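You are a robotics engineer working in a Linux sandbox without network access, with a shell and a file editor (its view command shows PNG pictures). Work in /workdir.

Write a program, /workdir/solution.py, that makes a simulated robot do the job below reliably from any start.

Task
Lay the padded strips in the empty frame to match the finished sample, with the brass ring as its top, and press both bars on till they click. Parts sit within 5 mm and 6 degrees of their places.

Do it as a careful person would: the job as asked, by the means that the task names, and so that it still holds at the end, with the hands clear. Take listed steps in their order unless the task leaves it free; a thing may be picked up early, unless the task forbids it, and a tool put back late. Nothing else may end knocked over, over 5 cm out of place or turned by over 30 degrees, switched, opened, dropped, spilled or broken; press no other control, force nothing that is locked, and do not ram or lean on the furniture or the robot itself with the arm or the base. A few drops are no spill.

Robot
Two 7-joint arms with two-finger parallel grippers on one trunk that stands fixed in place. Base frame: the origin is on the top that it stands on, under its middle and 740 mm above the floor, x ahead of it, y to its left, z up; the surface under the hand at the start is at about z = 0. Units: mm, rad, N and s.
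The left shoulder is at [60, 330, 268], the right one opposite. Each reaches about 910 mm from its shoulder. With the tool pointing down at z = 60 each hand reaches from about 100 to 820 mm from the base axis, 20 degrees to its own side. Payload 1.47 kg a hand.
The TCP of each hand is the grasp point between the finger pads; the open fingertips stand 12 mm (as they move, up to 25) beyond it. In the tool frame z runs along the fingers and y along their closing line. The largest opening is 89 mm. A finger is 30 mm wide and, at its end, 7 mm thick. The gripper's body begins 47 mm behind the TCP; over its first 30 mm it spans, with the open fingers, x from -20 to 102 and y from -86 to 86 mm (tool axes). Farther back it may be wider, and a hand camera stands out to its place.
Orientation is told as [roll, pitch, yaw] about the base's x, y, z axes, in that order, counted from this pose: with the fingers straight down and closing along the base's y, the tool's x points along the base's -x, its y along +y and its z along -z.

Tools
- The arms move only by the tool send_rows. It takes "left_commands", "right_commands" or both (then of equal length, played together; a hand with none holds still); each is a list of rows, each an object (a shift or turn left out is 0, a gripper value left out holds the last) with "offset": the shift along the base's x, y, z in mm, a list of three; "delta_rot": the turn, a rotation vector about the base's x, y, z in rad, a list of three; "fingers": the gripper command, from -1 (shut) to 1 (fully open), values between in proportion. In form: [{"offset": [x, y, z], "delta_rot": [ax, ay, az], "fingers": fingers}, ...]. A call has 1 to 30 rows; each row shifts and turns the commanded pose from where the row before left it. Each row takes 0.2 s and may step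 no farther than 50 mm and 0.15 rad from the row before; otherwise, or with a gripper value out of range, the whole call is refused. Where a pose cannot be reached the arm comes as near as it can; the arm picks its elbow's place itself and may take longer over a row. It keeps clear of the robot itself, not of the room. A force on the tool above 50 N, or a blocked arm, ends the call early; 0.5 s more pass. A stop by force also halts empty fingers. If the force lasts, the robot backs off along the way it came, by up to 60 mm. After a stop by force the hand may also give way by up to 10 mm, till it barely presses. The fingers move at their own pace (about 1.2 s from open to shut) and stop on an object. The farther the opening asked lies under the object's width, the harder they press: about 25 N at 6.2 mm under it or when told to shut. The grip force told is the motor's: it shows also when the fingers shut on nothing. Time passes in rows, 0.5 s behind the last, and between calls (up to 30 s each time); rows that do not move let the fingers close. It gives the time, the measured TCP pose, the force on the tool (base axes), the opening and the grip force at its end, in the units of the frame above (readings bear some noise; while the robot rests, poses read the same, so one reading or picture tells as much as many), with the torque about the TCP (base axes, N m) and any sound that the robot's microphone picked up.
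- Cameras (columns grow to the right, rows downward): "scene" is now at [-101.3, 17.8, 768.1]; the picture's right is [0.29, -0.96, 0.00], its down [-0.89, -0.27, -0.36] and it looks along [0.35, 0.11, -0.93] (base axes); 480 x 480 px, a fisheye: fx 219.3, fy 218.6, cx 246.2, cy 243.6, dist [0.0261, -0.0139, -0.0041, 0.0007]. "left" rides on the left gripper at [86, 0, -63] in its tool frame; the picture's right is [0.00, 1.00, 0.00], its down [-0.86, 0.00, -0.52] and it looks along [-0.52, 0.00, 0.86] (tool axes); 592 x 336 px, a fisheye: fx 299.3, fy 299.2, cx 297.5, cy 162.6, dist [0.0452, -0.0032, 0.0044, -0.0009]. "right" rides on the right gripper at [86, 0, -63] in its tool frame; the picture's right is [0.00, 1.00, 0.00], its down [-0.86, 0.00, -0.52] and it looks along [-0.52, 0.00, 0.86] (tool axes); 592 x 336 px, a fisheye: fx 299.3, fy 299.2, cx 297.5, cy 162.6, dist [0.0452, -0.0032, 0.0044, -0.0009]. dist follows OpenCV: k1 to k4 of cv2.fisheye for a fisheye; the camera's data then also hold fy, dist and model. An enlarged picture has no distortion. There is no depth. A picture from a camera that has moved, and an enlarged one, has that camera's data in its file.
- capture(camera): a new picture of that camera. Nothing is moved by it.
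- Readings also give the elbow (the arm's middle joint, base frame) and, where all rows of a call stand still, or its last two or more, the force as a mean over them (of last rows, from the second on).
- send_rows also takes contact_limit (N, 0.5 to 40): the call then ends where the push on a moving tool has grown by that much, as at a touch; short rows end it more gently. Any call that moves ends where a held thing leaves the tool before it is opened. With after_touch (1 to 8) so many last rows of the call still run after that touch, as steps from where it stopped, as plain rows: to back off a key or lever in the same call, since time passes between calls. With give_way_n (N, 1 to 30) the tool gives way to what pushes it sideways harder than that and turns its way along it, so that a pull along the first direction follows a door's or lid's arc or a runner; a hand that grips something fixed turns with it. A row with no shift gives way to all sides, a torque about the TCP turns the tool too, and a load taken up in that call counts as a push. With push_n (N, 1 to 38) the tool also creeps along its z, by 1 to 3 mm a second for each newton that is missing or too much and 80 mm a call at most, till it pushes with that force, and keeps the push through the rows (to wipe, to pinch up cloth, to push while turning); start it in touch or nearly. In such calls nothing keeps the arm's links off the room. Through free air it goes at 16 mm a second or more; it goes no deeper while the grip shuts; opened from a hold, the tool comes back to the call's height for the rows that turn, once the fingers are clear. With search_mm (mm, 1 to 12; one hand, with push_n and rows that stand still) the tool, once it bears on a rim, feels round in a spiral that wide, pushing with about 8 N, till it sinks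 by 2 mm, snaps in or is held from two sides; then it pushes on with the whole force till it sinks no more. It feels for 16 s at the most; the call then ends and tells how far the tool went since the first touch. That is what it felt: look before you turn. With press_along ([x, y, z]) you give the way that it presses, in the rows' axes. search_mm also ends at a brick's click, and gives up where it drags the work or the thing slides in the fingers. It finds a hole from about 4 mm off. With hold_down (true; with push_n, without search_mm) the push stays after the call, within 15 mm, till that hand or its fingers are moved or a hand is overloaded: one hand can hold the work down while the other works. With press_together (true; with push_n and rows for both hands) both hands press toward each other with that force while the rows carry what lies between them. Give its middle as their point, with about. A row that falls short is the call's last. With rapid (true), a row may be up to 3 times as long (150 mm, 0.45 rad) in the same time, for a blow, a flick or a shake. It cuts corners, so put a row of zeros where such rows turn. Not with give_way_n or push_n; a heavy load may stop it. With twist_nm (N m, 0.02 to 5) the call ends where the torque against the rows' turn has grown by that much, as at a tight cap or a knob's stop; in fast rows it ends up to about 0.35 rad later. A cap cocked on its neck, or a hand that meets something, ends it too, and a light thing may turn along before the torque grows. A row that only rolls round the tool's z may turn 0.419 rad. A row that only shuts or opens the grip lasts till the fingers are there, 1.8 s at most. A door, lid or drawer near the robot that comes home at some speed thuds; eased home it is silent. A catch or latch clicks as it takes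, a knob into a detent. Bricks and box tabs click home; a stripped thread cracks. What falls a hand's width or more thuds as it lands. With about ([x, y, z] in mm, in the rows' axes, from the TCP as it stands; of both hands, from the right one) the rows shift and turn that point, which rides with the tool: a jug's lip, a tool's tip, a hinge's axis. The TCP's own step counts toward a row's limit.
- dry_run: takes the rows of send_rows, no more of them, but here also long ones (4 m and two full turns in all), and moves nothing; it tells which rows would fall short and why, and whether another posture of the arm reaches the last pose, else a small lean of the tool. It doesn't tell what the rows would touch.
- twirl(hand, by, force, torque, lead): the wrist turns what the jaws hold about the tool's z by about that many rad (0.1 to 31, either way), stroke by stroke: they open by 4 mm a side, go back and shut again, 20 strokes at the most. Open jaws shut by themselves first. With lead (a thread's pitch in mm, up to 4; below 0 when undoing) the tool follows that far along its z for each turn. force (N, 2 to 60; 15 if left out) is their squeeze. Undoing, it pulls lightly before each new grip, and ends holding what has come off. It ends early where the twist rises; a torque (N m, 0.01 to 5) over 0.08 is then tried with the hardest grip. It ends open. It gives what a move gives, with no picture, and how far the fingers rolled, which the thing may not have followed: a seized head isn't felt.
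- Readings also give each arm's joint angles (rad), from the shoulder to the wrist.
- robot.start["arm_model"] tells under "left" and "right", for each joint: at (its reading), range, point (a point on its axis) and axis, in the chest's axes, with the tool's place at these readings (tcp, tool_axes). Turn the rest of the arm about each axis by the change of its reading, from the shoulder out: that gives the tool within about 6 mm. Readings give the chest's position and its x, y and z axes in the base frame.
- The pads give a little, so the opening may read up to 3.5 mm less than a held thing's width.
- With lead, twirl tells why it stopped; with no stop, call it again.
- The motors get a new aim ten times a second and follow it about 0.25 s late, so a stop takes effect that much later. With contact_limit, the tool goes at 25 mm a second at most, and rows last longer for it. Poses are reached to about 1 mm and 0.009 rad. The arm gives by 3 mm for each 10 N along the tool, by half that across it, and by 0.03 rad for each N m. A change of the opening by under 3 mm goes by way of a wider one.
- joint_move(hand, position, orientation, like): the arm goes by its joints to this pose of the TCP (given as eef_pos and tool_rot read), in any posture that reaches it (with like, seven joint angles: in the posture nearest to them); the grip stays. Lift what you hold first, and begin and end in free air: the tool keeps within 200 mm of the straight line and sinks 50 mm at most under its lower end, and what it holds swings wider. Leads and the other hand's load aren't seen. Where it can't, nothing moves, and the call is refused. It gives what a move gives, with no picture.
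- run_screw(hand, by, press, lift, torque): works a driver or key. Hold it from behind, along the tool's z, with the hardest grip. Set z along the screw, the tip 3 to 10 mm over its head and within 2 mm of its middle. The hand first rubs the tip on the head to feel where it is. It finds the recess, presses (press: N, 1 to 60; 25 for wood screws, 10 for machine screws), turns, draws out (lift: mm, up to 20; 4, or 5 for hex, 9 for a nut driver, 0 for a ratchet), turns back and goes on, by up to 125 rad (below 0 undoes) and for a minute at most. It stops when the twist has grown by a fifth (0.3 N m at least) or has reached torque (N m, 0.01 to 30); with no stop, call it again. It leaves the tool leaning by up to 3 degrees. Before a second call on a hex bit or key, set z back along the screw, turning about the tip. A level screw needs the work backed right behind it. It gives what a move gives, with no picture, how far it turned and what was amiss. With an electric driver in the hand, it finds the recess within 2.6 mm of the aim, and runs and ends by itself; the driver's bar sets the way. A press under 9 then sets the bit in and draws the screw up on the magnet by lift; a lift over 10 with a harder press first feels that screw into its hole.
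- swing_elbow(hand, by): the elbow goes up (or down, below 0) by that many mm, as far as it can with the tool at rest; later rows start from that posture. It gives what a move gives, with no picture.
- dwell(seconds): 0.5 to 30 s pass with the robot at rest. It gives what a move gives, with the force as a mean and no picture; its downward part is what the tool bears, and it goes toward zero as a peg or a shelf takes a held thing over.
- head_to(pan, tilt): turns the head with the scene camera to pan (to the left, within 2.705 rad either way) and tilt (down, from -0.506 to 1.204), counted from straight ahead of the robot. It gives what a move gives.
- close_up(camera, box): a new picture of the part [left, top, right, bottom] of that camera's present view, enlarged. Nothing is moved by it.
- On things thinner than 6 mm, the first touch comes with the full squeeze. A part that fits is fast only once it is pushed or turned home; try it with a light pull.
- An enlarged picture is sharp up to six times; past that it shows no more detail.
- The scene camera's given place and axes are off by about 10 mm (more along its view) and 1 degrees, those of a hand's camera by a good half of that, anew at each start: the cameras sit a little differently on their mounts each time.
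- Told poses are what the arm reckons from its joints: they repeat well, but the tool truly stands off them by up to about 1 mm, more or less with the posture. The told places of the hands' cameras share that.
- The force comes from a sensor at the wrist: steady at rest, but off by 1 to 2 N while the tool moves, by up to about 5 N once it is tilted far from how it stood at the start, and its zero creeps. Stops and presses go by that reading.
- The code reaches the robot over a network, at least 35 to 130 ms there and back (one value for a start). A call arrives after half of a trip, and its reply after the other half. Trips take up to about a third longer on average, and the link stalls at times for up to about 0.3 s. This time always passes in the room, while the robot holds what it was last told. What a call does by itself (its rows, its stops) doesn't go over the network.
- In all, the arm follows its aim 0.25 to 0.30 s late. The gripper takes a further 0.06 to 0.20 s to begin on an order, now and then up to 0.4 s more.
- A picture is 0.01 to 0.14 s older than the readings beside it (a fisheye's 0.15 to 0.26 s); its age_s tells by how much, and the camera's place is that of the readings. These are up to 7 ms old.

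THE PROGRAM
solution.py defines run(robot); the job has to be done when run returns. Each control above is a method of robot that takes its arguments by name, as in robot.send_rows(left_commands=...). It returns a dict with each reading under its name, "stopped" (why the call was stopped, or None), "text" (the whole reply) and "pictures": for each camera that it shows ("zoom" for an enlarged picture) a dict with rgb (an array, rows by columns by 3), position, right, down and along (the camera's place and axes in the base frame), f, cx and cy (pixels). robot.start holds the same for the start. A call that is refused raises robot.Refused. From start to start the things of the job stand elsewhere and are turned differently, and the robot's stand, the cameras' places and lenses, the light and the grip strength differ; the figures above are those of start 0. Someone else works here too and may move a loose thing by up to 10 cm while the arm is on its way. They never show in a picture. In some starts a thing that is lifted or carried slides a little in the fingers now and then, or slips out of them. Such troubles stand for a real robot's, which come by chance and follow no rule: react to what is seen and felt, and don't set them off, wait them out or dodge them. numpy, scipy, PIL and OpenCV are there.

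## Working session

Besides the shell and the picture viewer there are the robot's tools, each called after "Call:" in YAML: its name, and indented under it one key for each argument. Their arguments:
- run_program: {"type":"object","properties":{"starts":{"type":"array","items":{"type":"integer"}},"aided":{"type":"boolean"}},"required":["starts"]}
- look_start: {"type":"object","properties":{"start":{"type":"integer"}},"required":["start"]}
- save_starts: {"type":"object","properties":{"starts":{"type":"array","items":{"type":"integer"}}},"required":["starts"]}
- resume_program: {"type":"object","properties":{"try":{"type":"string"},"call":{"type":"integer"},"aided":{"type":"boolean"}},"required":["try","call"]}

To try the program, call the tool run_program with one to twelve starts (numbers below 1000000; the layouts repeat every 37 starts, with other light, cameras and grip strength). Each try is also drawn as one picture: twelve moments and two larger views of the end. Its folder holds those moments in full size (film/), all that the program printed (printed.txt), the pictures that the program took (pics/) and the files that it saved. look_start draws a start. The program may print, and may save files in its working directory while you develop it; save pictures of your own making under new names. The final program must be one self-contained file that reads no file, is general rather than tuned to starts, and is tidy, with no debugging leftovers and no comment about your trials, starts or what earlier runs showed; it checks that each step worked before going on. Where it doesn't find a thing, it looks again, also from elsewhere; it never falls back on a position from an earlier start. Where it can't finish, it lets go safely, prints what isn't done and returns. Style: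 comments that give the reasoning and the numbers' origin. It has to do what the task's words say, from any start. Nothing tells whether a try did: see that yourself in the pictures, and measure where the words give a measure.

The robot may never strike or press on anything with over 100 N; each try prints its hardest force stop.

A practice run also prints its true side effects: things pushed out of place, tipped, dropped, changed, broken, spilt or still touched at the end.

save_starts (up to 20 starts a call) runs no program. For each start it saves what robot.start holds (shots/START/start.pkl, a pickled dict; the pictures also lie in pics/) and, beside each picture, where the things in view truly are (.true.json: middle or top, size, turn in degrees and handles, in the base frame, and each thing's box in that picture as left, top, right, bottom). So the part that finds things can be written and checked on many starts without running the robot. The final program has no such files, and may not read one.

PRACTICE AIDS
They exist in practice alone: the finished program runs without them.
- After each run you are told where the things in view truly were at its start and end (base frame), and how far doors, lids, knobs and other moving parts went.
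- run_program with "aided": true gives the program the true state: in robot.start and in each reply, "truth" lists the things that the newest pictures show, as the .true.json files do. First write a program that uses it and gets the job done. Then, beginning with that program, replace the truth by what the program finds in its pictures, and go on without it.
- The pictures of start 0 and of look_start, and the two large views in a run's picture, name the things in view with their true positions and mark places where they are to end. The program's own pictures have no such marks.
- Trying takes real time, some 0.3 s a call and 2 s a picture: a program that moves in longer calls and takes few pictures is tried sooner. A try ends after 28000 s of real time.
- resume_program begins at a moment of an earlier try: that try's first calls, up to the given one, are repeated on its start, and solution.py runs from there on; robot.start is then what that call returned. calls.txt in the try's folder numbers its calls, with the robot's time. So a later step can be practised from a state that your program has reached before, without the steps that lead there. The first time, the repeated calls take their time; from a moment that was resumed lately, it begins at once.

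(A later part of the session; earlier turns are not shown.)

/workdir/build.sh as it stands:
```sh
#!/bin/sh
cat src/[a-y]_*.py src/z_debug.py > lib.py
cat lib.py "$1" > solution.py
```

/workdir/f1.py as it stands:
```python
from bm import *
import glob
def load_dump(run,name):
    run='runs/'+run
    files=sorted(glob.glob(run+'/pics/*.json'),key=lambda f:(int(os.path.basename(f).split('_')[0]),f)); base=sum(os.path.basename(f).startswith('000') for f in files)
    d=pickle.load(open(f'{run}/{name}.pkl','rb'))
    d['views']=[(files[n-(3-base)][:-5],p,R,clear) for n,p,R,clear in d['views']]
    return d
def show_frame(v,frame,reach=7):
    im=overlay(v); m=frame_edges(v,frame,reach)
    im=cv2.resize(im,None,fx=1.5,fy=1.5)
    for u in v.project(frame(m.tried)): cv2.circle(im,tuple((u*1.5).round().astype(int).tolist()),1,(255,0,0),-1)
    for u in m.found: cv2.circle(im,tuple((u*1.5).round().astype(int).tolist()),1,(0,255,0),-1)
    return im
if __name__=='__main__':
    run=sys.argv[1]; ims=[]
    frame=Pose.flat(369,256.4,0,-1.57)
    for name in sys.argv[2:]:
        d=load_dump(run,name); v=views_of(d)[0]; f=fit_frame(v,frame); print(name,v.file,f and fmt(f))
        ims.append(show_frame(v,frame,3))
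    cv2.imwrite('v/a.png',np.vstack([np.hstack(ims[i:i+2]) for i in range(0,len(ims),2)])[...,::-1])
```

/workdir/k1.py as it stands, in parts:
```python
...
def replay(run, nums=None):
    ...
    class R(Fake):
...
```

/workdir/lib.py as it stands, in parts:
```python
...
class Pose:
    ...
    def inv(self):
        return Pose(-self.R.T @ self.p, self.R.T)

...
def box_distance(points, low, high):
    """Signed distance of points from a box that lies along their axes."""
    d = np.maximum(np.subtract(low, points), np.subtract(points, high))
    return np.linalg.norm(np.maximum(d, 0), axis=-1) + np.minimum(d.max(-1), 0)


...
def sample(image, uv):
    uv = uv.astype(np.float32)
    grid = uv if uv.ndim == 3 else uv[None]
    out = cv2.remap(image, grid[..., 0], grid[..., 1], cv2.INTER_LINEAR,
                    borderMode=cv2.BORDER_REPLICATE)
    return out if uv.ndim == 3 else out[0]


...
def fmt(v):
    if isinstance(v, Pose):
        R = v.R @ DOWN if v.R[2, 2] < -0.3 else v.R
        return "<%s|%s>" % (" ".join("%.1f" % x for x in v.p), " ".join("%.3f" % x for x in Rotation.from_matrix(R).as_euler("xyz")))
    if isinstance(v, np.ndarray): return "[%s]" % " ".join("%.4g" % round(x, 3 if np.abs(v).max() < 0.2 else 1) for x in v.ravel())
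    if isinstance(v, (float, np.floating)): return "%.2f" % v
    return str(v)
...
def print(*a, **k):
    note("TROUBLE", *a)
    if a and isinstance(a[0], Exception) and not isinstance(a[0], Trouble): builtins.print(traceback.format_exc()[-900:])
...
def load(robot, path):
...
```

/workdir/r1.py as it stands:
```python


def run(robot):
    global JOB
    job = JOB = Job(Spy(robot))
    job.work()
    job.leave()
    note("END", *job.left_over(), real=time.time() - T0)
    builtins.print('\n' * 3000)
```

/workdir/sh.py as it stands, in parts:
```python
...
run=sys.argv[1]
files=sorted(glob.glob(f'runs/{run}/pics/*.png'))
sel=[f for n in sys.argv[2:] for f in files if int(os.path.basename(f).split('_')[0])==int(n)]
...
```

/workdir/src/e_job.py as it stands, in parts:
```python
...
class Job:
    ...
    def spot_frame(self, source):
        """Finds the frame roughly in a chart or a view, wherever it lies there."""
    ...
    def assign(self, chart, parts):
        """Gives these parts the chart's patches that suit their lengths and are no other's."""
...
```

View /workdir/runs/043_start201/film.png

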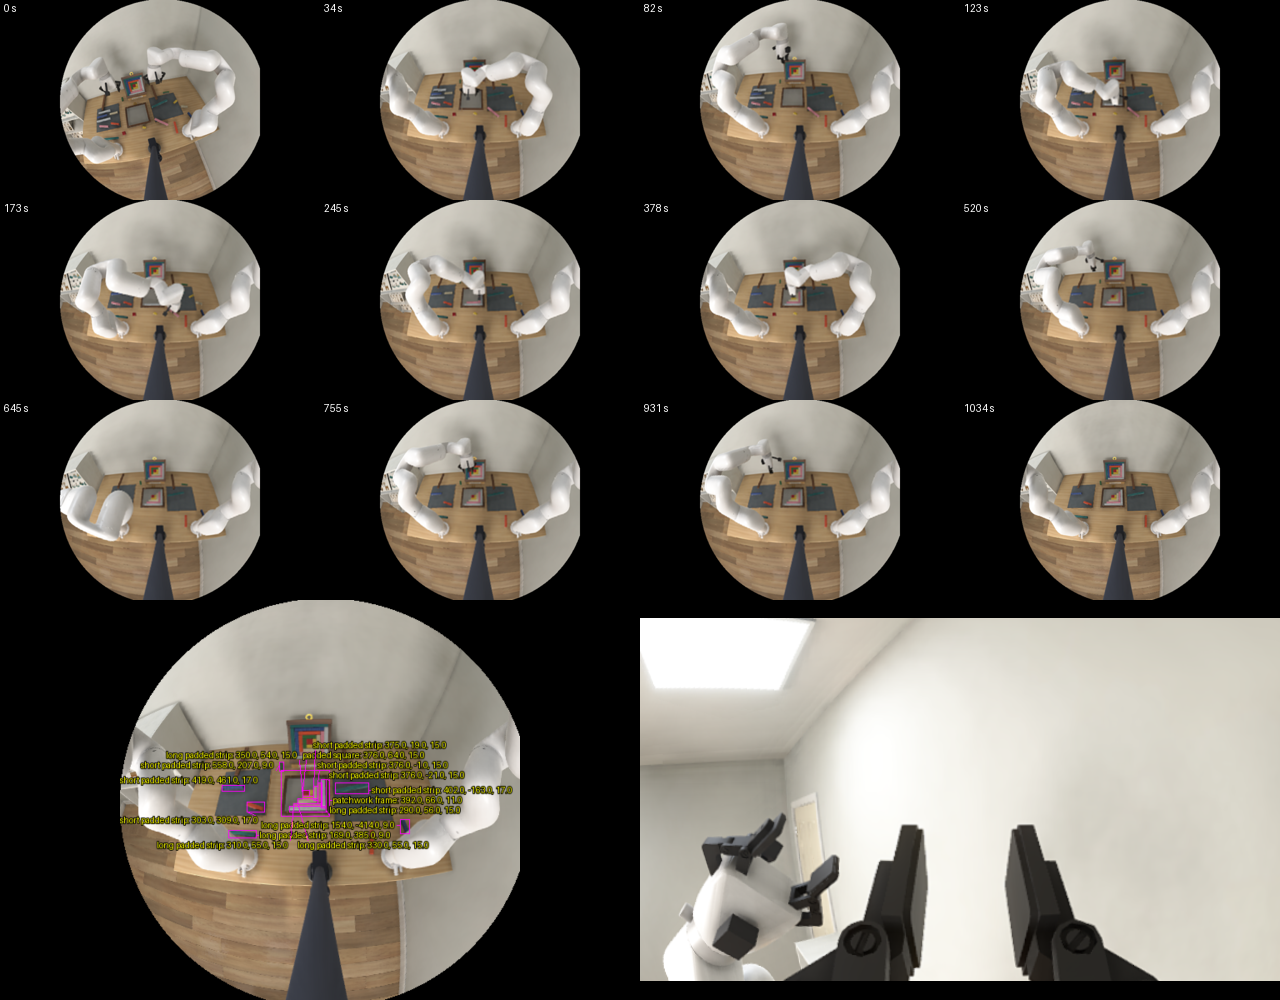

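```bash
cd /workdir; cat f8.py; cat c.sh; grep -n "capture" runs/043_start201/calls.txt | awk '{print $1,$2,$3,$4,$5,$6}' | sed -n 45,100p
```

```text
# show the views of dumps
from f1 import *
run=sys.argv[1]; ims=[]
for name in sys.argv[2:]:
    d=load_dump(run,os.path.basename(glob.glob(f'runs/{run}/d{int(name):03d}_*.pkl')[0])[:-4])
    ims+=[overlay(v) for v in views_of(d)]
ims+=[ims[0]*0]*(-len(ims)%3)
cv2.imwrite('v/a.png',np.vstack([np.hstack(ims[i:i+3]) for i in range(0,len(ims),3)])[...,::-1])
#!/bin/sh
grep -v "^$" runs/$1/printed.txt | grep -v "peek" | awk -v a=$2 -v b=$3 '{n=substr($2,2)+0; if (n>=a && n<=b) print}' | sed 's/ piece of / /; s/the //g' | cut -c1-${4:-190}
299:299 416.3 s capture  
302:302 419.5 s capture  
310:310 431.8 s capture  
327:327 456.8 s capture  
333:333 468.9 s capture  
336:336 472.6 s capture  
342:342 483.2 s capture  
348:348 493.3 s capture  
351:351 498.5 s capture  
357:357 509.4 s capture  
361:361 517.3 s capture  
365:365 522.7 s capture  
376:376 546.8 s capture  
379:379 549.8 s capture  
388:388 563.0 s capture  
391:391 566.1 s capture  
400:400 581.5 s capture  
406:406 592.6 s capture  
409:409 595.9 s capture  
418:418 608.0 s capture  
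421:421 612.8 s capture  
430:430 627.6 s capture  
433:433 632.1 s capture  
436:436 636.6 s capture  
439:439 640.4 s capture  
442:442 646.0 s capture  
451:451 660.1 s capture  
454:454 664.6 s capture  
463:463 676.5 s capture  
470:470 687.7 s capture  
473:473 692.0 s capture  
482:482 704.3 s capture  
485:485 707.5 s capture  
494:494 721.9 s capture  
497:497 725.2 s capture  
500:500 731.8 s capture  
503:503 735.1 s capture  
506:506 740.8 s capture  
515:515 752.8 s capture  
518:518 756.4 s capture  
527:527 768.9 s capture  
534:534 779.4 s capture  
537:537 784.0 s capture  
546:546 797.5 s capture  
550:550 803.6 s capture  
553:553 807.6 s capture  
557:557 815.0 s capture  
560:560 819.0 s capture  
569:569 831.6 s capture  
572:572 836.8 s capture  
581:581 848.6 s capture  
587:587 860.2 s capture  
590:590 863.7 s capture  
599:599 877.0 s capture  
602:602 880.7 s capture  
611:611 894.1 s capture  
```

```bash
cd /workdir; sed -n 325,368p runs/043_start201/calls.txt | cut -c1-220; ls runs/043_start201/pics | sed -n 120,180p | tr '\n' ' '
```

```text
325 455.6 s joint_move
326 456.7 s dwell
327 456.8 s capture
328 459.9 s joint_move
329 462.6 s joint_move
330 465.4 s joint_move
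331 467.7 s joint_move
332 468.8 s dwell
333 468.9 s capture
334 471.4 s joint_move
335 472.5 s dwell
336 472.6 s capture
337 475.6 s joint_move
338 477.6 s joint_move
339 480.5 s joint_move
340 482.0 s joint_move
341 483.1 s dwell
342 483.2 s capture
343 485.9 s joint_move
344 487.9 s joint_move
345 490.8 s joint_move
346 492.1 s joint_move
347 493.2 s dwell
348 493.3 s capture
349 497.4 s joint_move
350 498.4 s dwell
351 498.5 s capture
352 501.5 s joint_move
353 503.8 s joint_move
354 506.4 s joint_move
355 508.3 s joint_move
356 509.4 s dwell
357 509.4 s capture
358 512.7 s joint_move
359 516.1 s joint_move
360 517.2 s dwell
361 517.3 s capture
362 519.7 s joint_move
363 521.5 s joint_move
364 522.6 s dwell
365 522.7 s capture
366 526.1 s joint_move
367 528.2 s joint_move
368 529.7 s send_rows
351_right.png 369_left.json 369_left.png 377_right.json 377_right.png 380_right.json 380_right.png 386_left.json 386_left.png 393_right.json 393_right.png 396_right.json 396_right.png 402_left.json 402_left.png 406_left.json 406_left.png 411_left.json 411_left.png 422_left.json 422_left.png 426_left.json 426_left.png 429_zoom.json 429_zoom.png 430_zoom.json 430_zoom.png 431_zoom.json 431_zoom.png 435_left.json 435_left.png 438_left.json 438_left.png 441_zoom.json 441_zoom.png 442_zoom.json 442_zoom.png 443_zoom.json 443_zoom.png 449_left.json 449_left.png 455_right.json 455_right.png 458_right.json 458_right.png 461_zoom.json 461_zoom.png 462_zoom.json 462_zoom.png 463_zoom.json 463_zoom.png 467_left.json 467_left.png 471_left.json 471_left.png 474_zoom.json 474_zoom.png 475_zoom.json 475_zoom.png 476_zoom.json 476_zoom.png 
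```

```bash
cd /workdir; cat > sheet.py <<'EOF'
import sys,glob,os,cv2,numpy as np
run=sys.argv[1]; a,b=int(sys.argv[2]),int(sys.argv[3]); cols=int(sys.argv[4]) if len(sys.argv)>4 else 3
ims=[]
for f in sorted(glob.glob(f'runs/{run}/pics/*.png'),key=lambda f:int(os.path.basename(f).split('_')[0])):
    n=int(os.path.basename(f).split('_')[0])
    if a<=n<=b:
        im=cv2.imread(f)
        if im.shape[:2]!=(336,592):
            s=min(336/im.shape[0],592/im.shape[1]); im=cv2.resize(im,None,fx=s,fy=s,interpolation=cv2.INTER_AREA)
            im=np.pad(im,((0,336-im.shape[0]),(0,592-im.shape[1]),(0,0)))
        cv2.putText(im,os.path.basename(f)[:-4],(5,20),0,0.7,(0,255,255),2); ims.append(im)
ims+=[ims[0]*0]*(-len(ims)%cols)
cv2.imwrite('v/a.png',np.vstack([np.hstack(ims[i:i+cols]) for i in range(0,len(ims),cols)]))
print(len(ims))
EOF
python3 sheet.py 043_start201 365 440
```

```text
18
```

View /workdir/v/a.png

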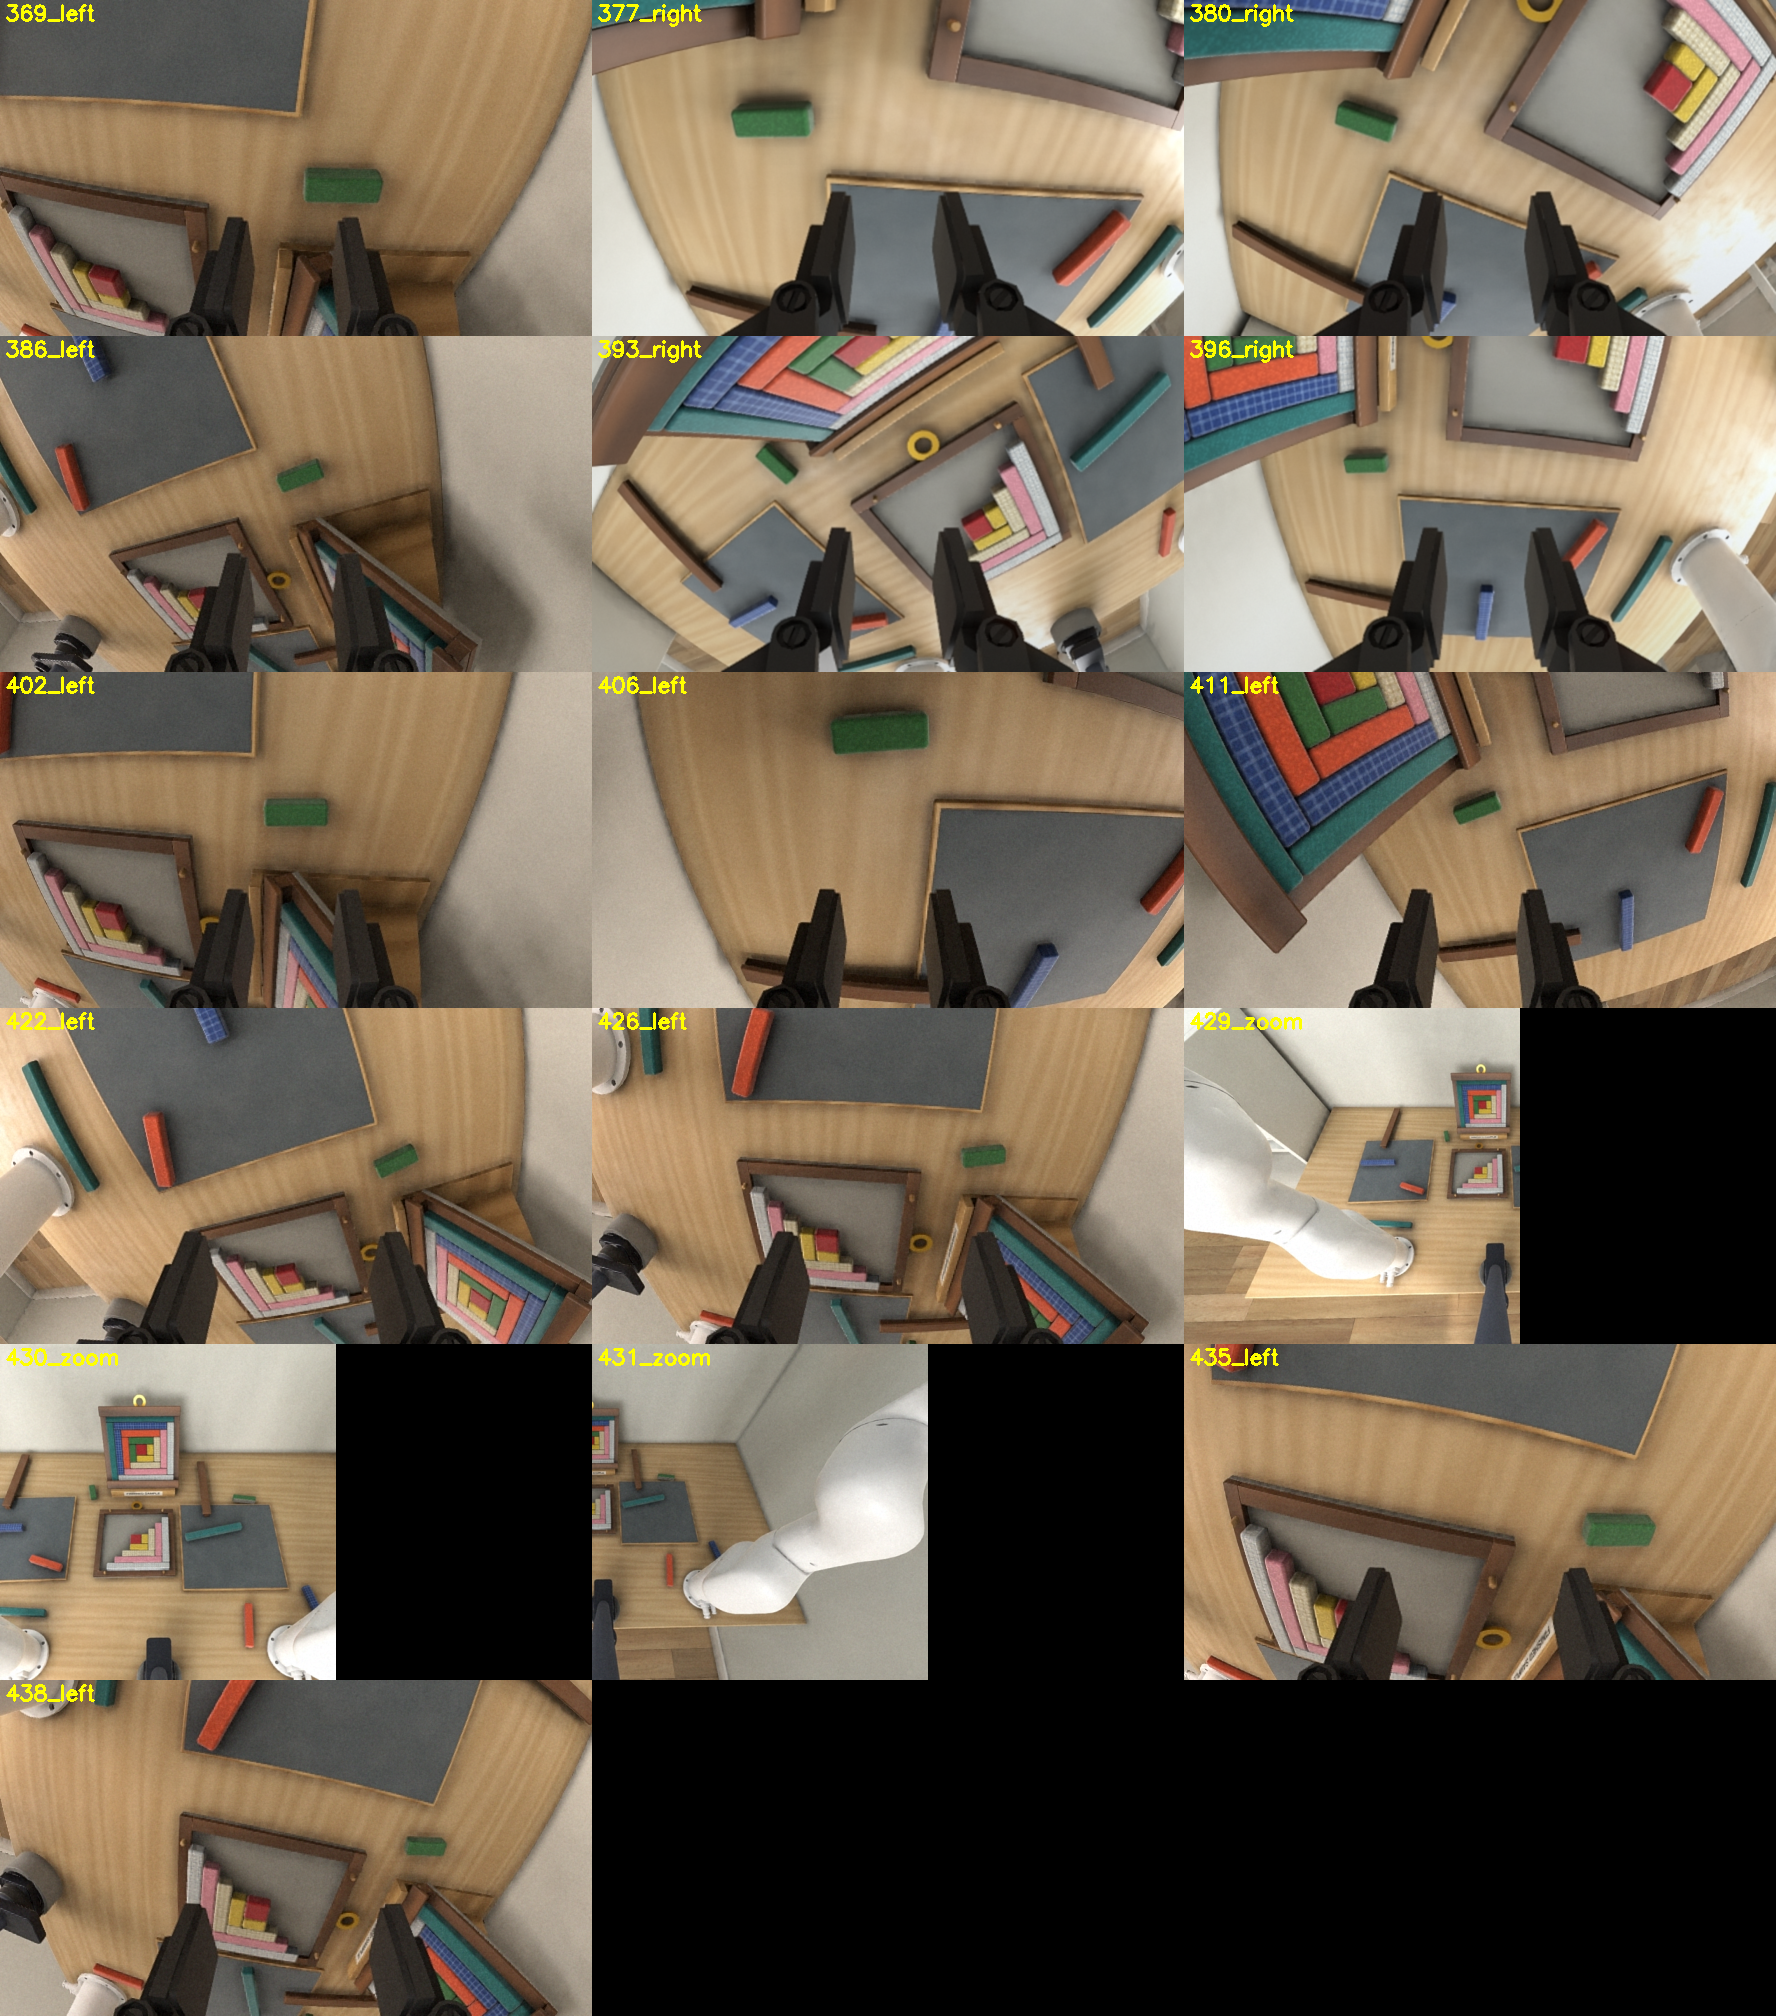

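```bash
cd /workdir; cat > ends.py <<'EOF'
import sys,glob,os,cv2,numpy as np
ims=[]
for run in sorted(glob.glob(f'runs/{sys.argv[1]}_start*')):
    f=sorted(glob.glob(run+'/film/*.png'))[-1]
    im=cv2.imread(f)
    # crop round the most saturated area
    hsv=cv2.cvtColor(im,cv2.COLOR_BGR2HSV).astype(np.float32)
    m=((hsv[...,1]>90)&((hsv[...,0]>35)&(hsv[...,0]<135))&(hsv[...,2]>40)).astype(np.float32)
    y,x=np.unravel_index(cv2.GaussianBlur(m,(0,0),30).argmax(),m.shape)
    s=im.shape[0]//7
    c=np.pad(im,((s,s),(s,s),(0,0)))[y:y+2*s,x:x+2*s]
    c=cv2.resize(c,(440,440),interpolation=cv2.INTER_CUBIC)
    cv2.putText(c,run.split('start')[1],(5,25),0,0.9,(0,255,255),2); ims.append(c)
print(im.shape)
ims+=[ims[0]*0]*(-len(ims)%4)
cv2.imwrite('v/a.png',np.vstack([np.hstack(ims[i:i+4]) for i in range(0,len(ims),4)]))
EOF
python3 ends.py 043
```

```text
(400, 640, 3)
```

View /workdir/v/a.png

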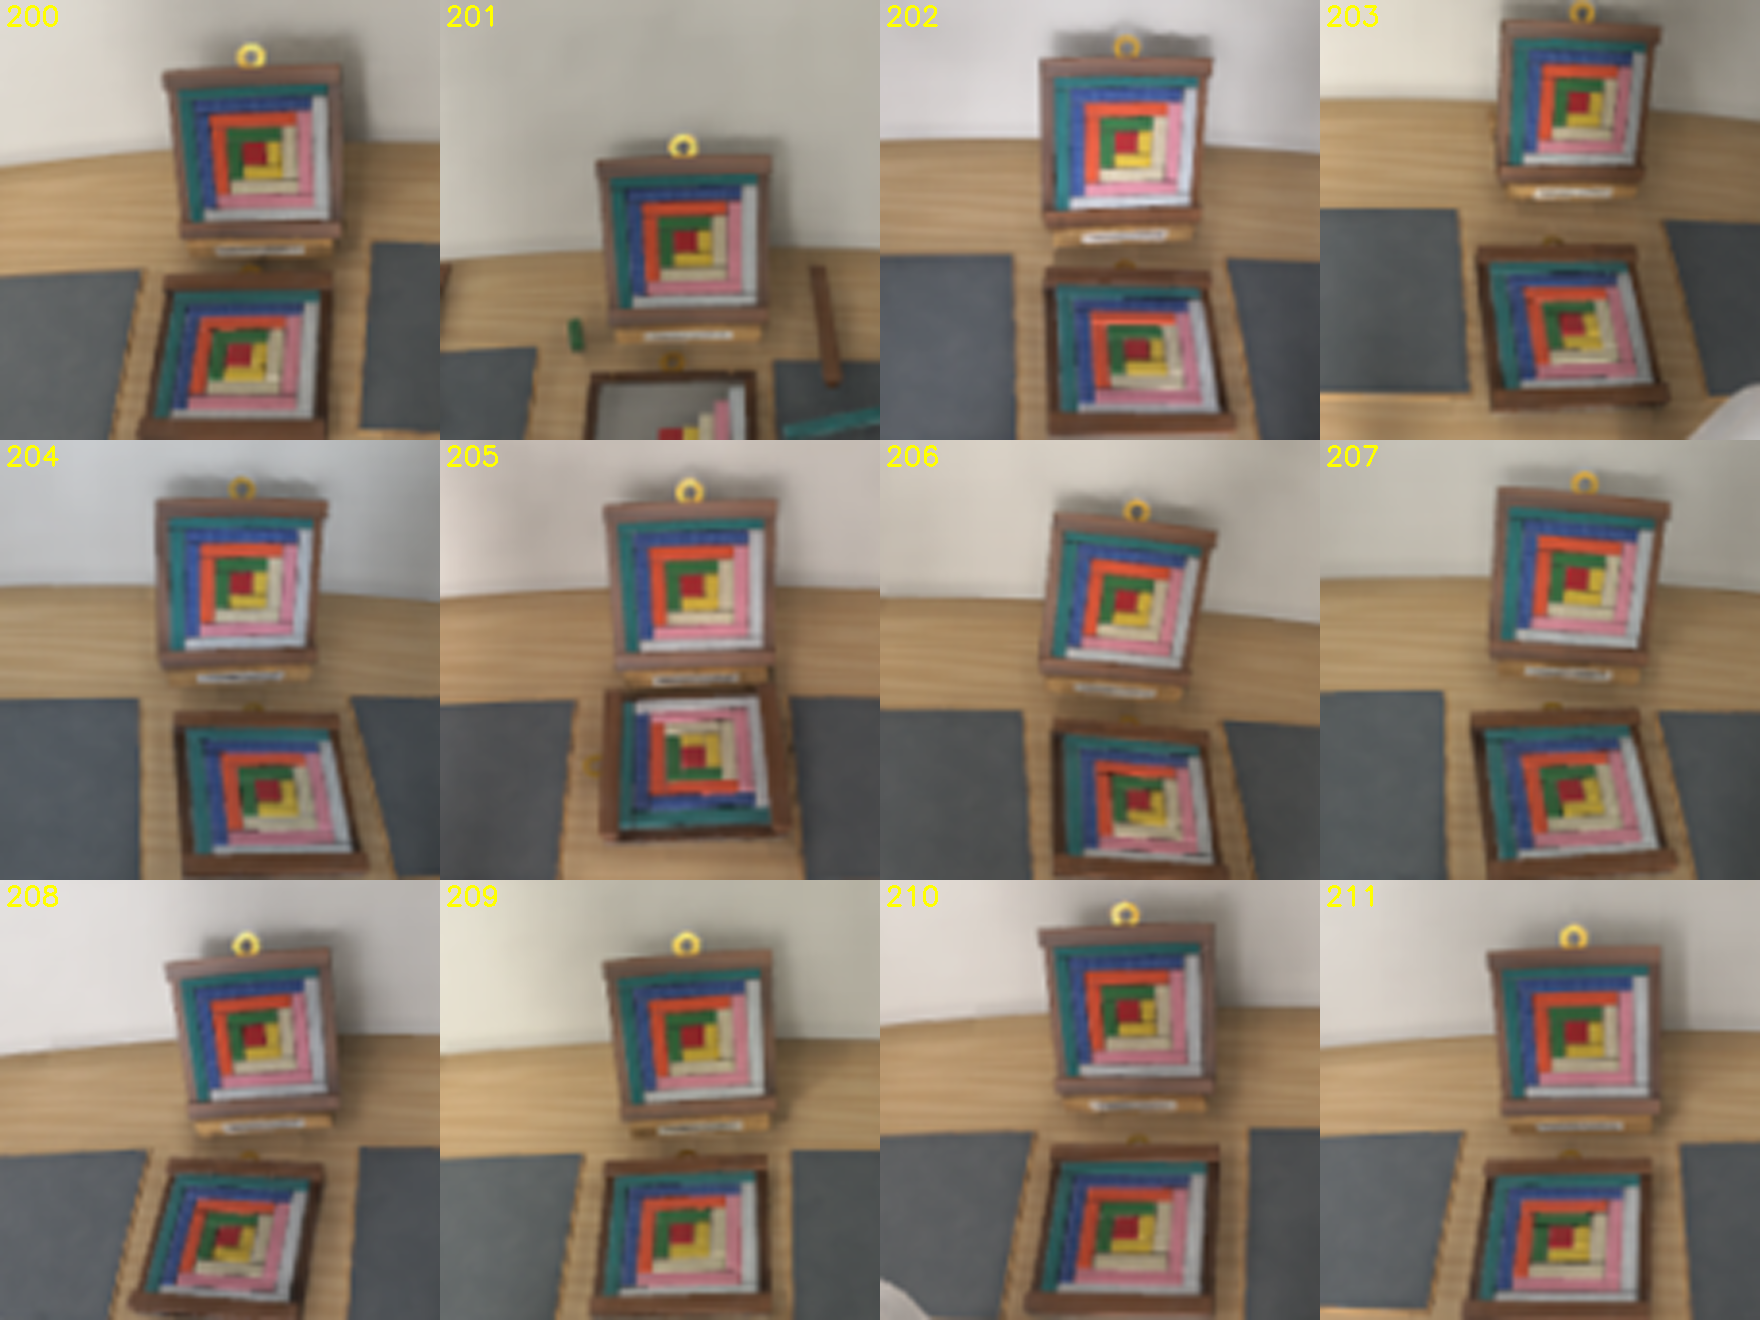

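```bash
cd /workdir; cat k1.py; cat fake.py; ./build.sh r1.py; cp /tmp/final_043.py solution.py; ls runs/043_start201/pics | grep png | head -40 | tr '\n' ' '
```

```text
# replay the survey of a run offline
from fake import *
import sys
def replay(run, nums=None):
    P=[p for p in pics("runs/"+run,"0[01]*") if not os.path.basename(p["file"]).startswith("000")]
    st=pickle.load(open('runs/042_start111/prep.pkl','rb'))['start']
    class R(Fake):
        def __init__(s): s.start=st; s.P=iter(P)
        def head_to(s,**k): pass
        dwell=head_to
        def capture(s,camera): return dict(pictures={camera:next(s.P)})
        def close_up(s,**k): return dict(pictures={'zoom':next(s.P)})
    j=Job(R()); lib.JOB=j; parked(j); j.read_the_sample(); j.survey(); return j
if __name__=='__main__':
    j=replay(sys.argv[1])
    for f in j.furniture: print(fmt(f[0]),np.round(f[1]),np.round(f[2]))
    print(j.spot_frame(j.chart),fmt(j.frame))
    ch=j.chart
    rgb=np.zeros(ch.points.shape,np.float32)
    for i,v in enumerate(ch.views):
        m=(ch.source==i)&ch.seen; rgb[m]=sample(v.rgb,v.project(ch.points))[m]
    im=np.vstack([rgb[::-1,::-1],np.dstack([ch.like['table'][::-1,::-1]*255]*3)]).astype(np.uint8)
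    cv2.imwrite('v/a.png',cv2.resize(im,None,fx=1.5,fy=1.5)[...,::-1])
    for v in ch.views:
        log=np.log(cv2.GaussianBlur(v.rgb,(0,0),0.8)+6); c=np.stack([log[...,0]-log[...,1],log[...,2]-log[...,1],log[...,1]],-1)
        print((c-v.colour)[0,0].round(3), v.rgb.shape)
from off import *
class Fake:
    class Refused(Exception): pass
    def __init__(s): s.start={}
def job_of(path):
    j=load(Fake(),path); lib.JOB=j; return j
def parked(j):
    for a in j.arms:
        j.readings[a.hand+'_joint angles']=PARKED.copy(); t=a.tool_at(PARKED)
        j.readings[a.hand+'_eef_pos']=t.p; j.readings[a.hand+'_tool_rot']=Rotation.from_matrix(t.R@DOWN).as_euler('xyz'); j.readings[a.hand+'_gripper_width']=34; a.aim=t
000_left.png 000_right.png 000_scene.png 006_scene.png 007_zoom.png 008_zoom.png 009_zoom.png 010_zoom.png 015_right.png 019_right.png 022_right.png 026_right.png 029_right.png 043_left.png 047_left.png 050_left.png 054_left.png 057_left.png 068_zoom.png 069_zoom.png 070_zoom.png 071_zoom.png 072_zoom.png 073_zoom.png 078_left.png 083_left.png 092_left.png 095_left.png 099_left.png 102_left.png 106_left.png 121_left.png 126_left.png 135_left.png 139_left.png 155_left.png 159_left.png 167_left.png 183_left.png 187_left.png 
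```

```bash
cd /workdir; cat > m1.py <<'EOF'
from k1 import *
j=replay('043_start201'); print('sample',fmt(j.sample),j.sample.R.round(2))
j.spot_frame(j.chart); print('frame',fmt(j.frame))
for p in ([581,215,9],[558,207,9]):
    print(j.sample.inv()(p).round(), [box_distance(f[0].inv()(np.array(p,float)),f[1],f[2]).round() for f in j.furniture])
j.assign(j.chart,j.parts)
for p in j.parts:
    if p.colour=='green': print(p,fmt(p.pose))
EOF
OMP_NUM_THREADS=1 python3 m1.py; python3 sheet.py 043_start201 6 73
```

```text
sample <599.5 80.3 115.6|1.067 0.016 -1.541> [[ 0.03  0.48 -0.88]
 [-1.    0.   -0.03]
 [-0.02  0.88  0.48]]
frame <320.0 107.5 0.0|0.000 0.000 -1.571>
[-134. -102.  -40.] [np.float64(105.0), np.float64(785.0), np.float64(562.0), np.float64(16.0), np.float64(30.0)]
[-126. -113.  -19.] [np.float64(128.0), np.float64(777.0), np.float64(570.0), np.float64(8.0), np.float64(23.0)]
the green piece of 52 mm <544.9 245.8 13.0|0.000 0.000 0.124>
the green piece of 72 mm <501.9 -232.8 13.0|0.000 0.000 1.429>
21
```

View /workdir/v/a.png

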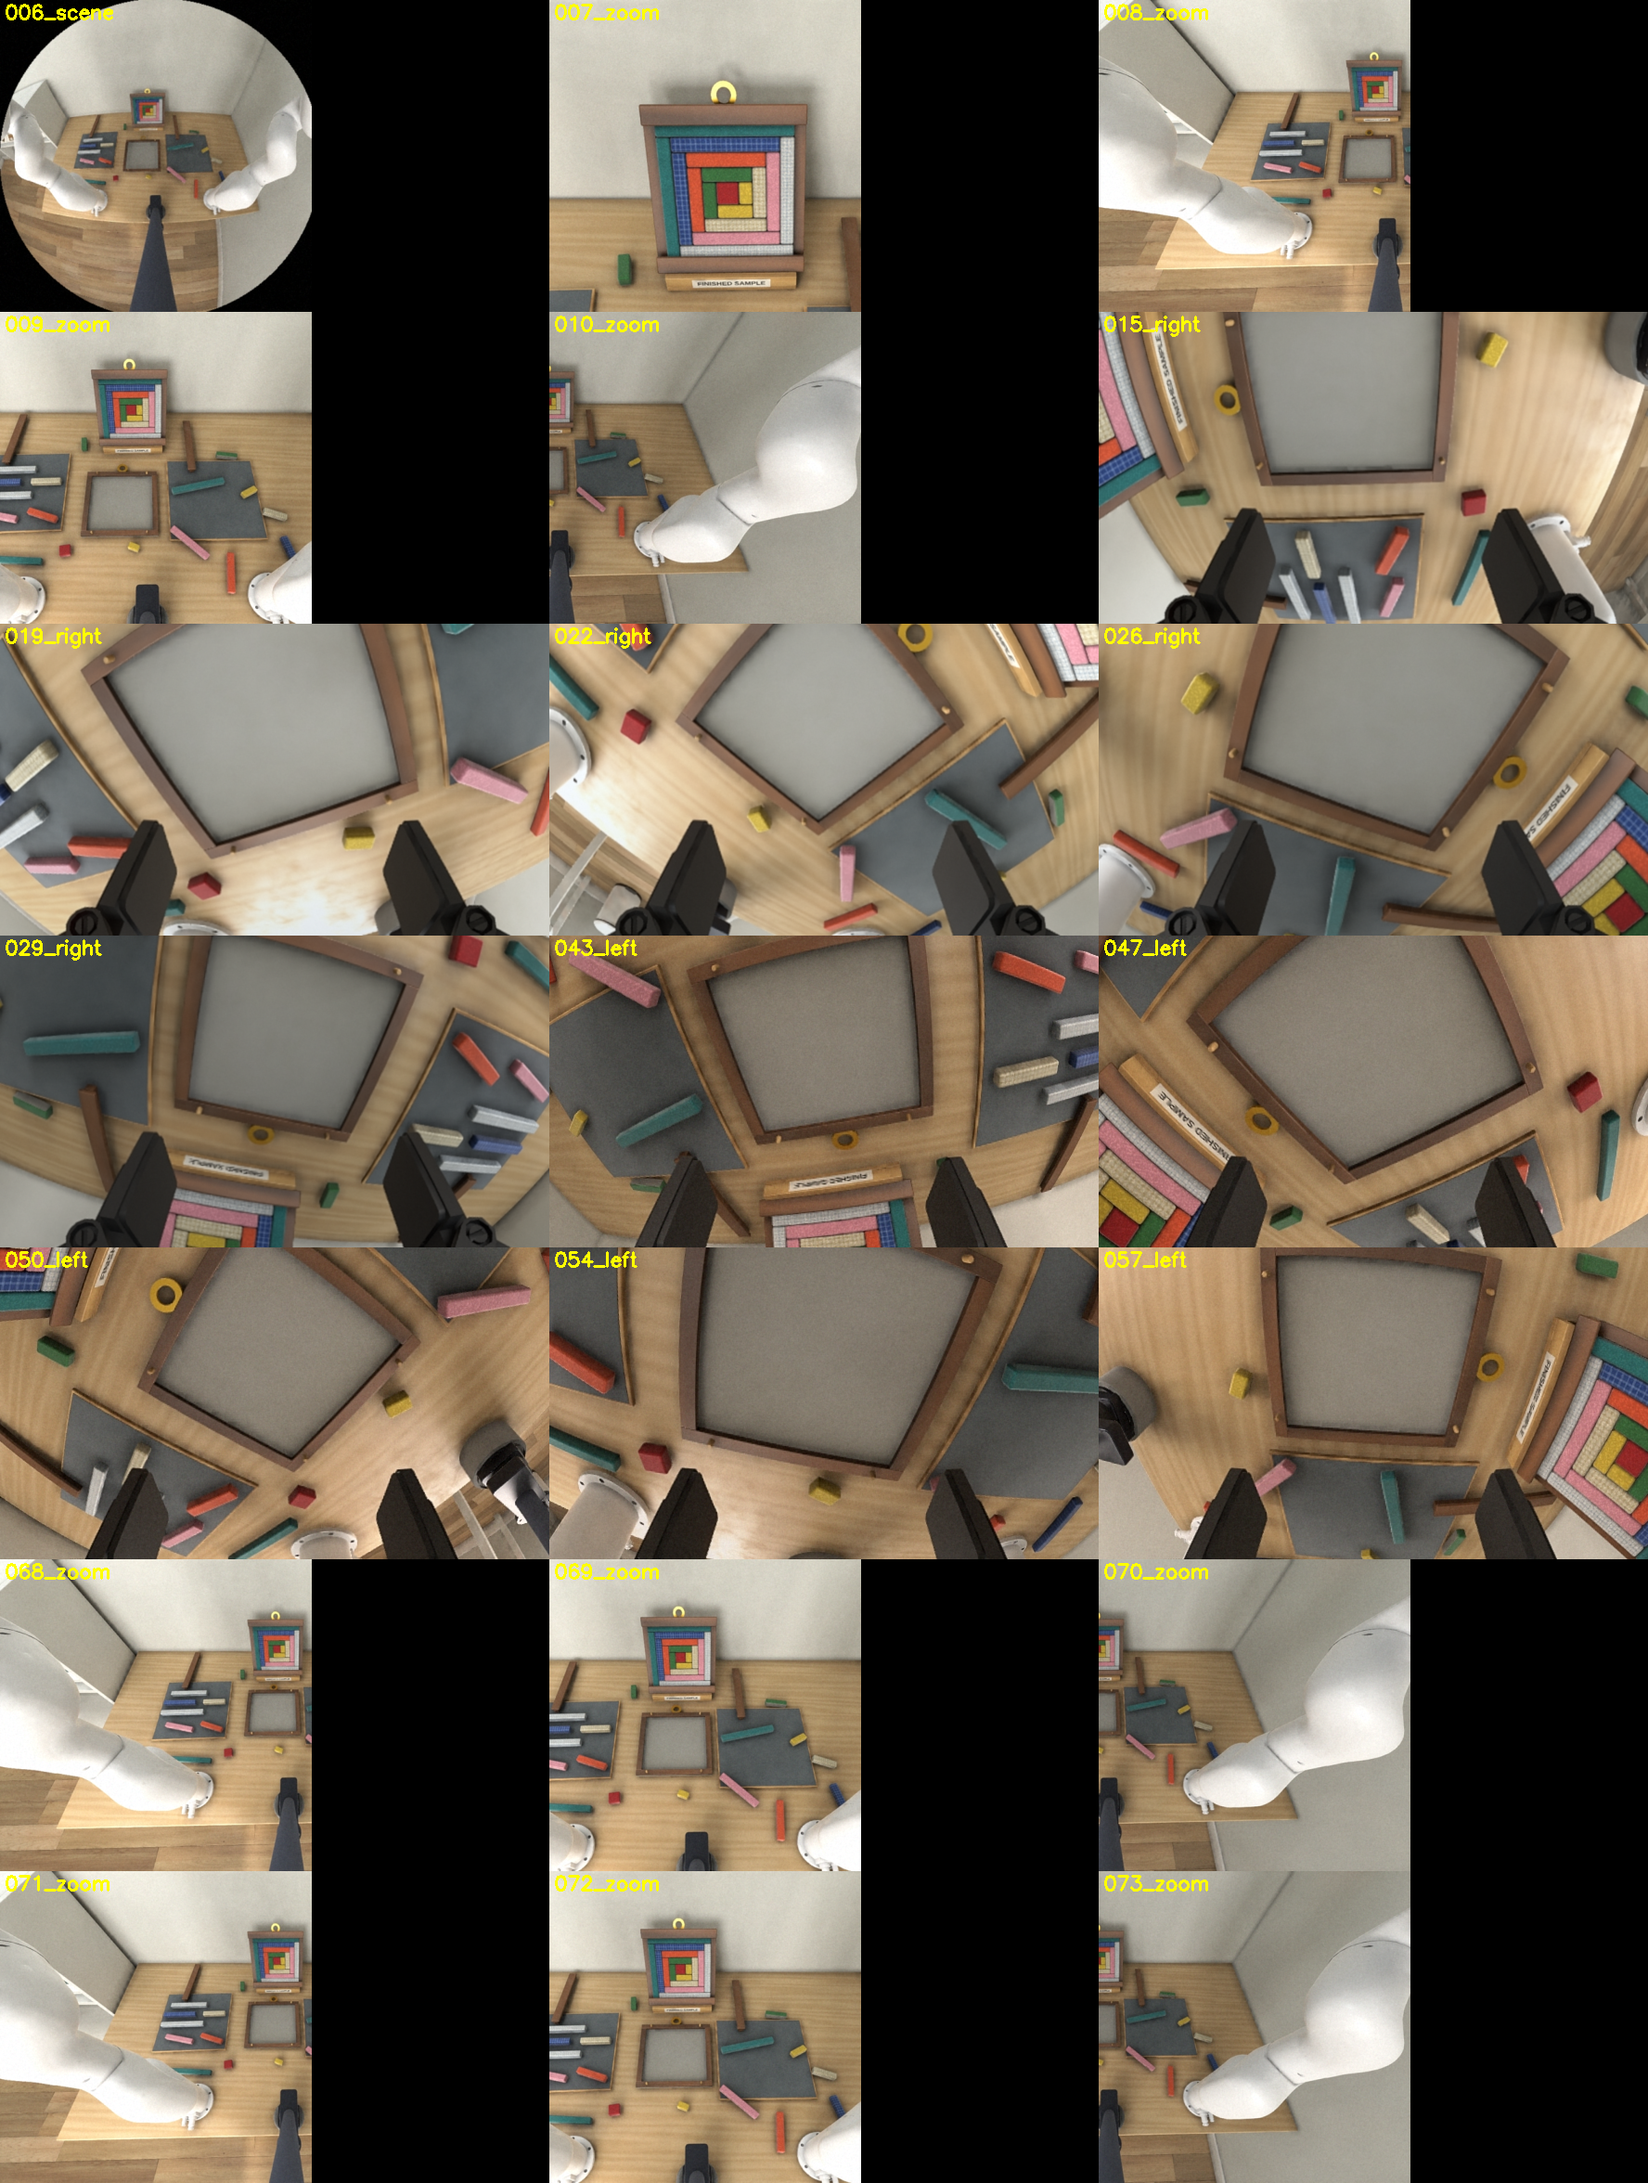

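```bash
cd /workdir; ls shots | tr '\n' ' '; python3 - <<'EOF'
import json,glob
f=sorted(glob.glob('shots/*/pics/*scene*.true.json'))[0]
d=json.load(open(f)); print(f,type(d)); 
L=d if isinstance(d,list) else d.get('things',d)
for t in L: print(str(t)[:230])
EOF
```

```text
0 1 10 11 12 13 14 15 16 17 18 19 2 20 21 22 23 24 25 26 27 28 29 3 30 31 32 33 34 35 36 4 5 6 7 8 9 shots/0/pics/000_scene.true.json <class 'dict'>
{'name': 'patchwork frame', 'centre': [355.0, 225.0, 11.0], 'size': [225.0, 256.0, 22.0], 'yaw': -91.0, 'tilt': 0, 'foot_top_z': [0.0, 22.0], 'box': [192, 172, 264, 232]}
{'name': 'long padded strip', 'centre': [592.0, 559.0, 9.0], 'size': [192.0, 20.0, 18.0], 'yaw': -131.0, 'tilt': 0, 'foot_top_z': [0.0, 18.0], 'box': [173, 131, 194, 157]}
{'name': 'short padded strip', 'centre': [260.0, 447.0, 17.0], 'size': [32.0, 20.0, 18.0], 'yaw': 169.0, 'tilt': 0, 'foot_top_z': [8.0, 26.0]}
{'name': 'short padded strip', 'centre': [293.0, 633.0, 17.0], 'size': [112.0, 20.0, 18.0], 'yaw': -11.0, 'tilt': 0, 'foot_top_z': [8.0, 26.0]}
{'name': 'short padded strip', 'centre': [165.0, 275.0, 9.0], 'size': [92.0, 20.0, 18.0], 'yaw': 121.0, 'tilt': 0, 'foot_top_z': [0.0, 18.0], 'box': [188, 228, 213, 240]}
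{'name': 'long padded strip', 'centre': [167.0, 506.0, 9.0], 'size': [172.0, 20.0, 18.0], 'yaw': -94.0, 'tilt': 0, 'foot_top_z': [0.0, 18.0]}
{'name': 'short padded strip', 'centre': [195.0, 377.0, 12.0], 'size': [52.0, 20.0, 18.0], 'yaw': -145.0, 'tilt': 7, 'foot_top_z': [0.0, 24.0]}
{'name': 'short padded strip', 'centre': [380.0, 433.0, 17.0], 'size': [132.0, 20.0, 18.0], 'yaw': 99.0, 'tilt': 0, 'foot_top_z': [8.0, 26.0], 'box': [178, 176, 202, 185]}
{'name': 'long padded strip', 'centre': [298.0, 553.0, 17.0], 'size': [92.0, 20.0, 18.0], 'yaw': -39.0, 'tilt': 0, 'foot_top_z': [8.0, 26.0]}
{'name': 'short padded strip', 'centre': [437.0, 552.0, 17.0], 'size': [152.0, 20.0, 18.0], 'yaw': -90.0, 'tilt': 0, 'foot_top_z': [8.0, 26.0], 'box': [154, 159, 185, 173]}
{'name': 'padded square', 'centre': [437.0, 428.0, 17.0], 'size': [32.0, 32.0, 18.0], 'yaw': -90.0, 'tilt': 0, 'foot_top_z': [8.0, 26.0], 'box': [188, 166, 197, 174]}
{'name': 'short padded strip', 'centre': [149.0, -28.0, 13.0], 'size': [172.0, 20.0, 18.0], 'yaw': -5.0, 'tilt': 3, 'foot_top_z': [0.0, 27.0], 'box': [272, 238, 288, 275]}
{'name': 'long padded strip', 'centre': [68.0, 164.0, 9.0], 'size': [52.0, 20.0, 18.0], 'yaw': 141.0, 'tilt': 0, 'foot_top_z': [0.0, 18.0], 'box': [212, 260, 227, 273]}
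{'name': 'long padded strip', 'centre': [293.0, -8.0, 17.0], 'size': [152.0, 20.0, 18.0], 'yaw': -90.0, 'tilt': 0, 'foot_top_z': [8.0, 26.0], 'box': [263, 215, 303, 232]}
{'name': 'short padded strip', 'centre': [422.0, -57.0, 17.0], 'size': [72.0, 20.0, 18.0], 'yaw': -13.0, 'tilt': 0, 'foot_top_z': [8.0, 26.0], 'box': [295, 192, 307, 209]}
{'name': 'long padded strip', 'centre': [397.0, -161.0, 17.0], 'size': [132.0, 20.0, 18.0], 'yaw': -4.0, 'tilt': 0, 'foot_top_z': [8.0, 26.0], 'box': [318, 199, 331, 228]}
```

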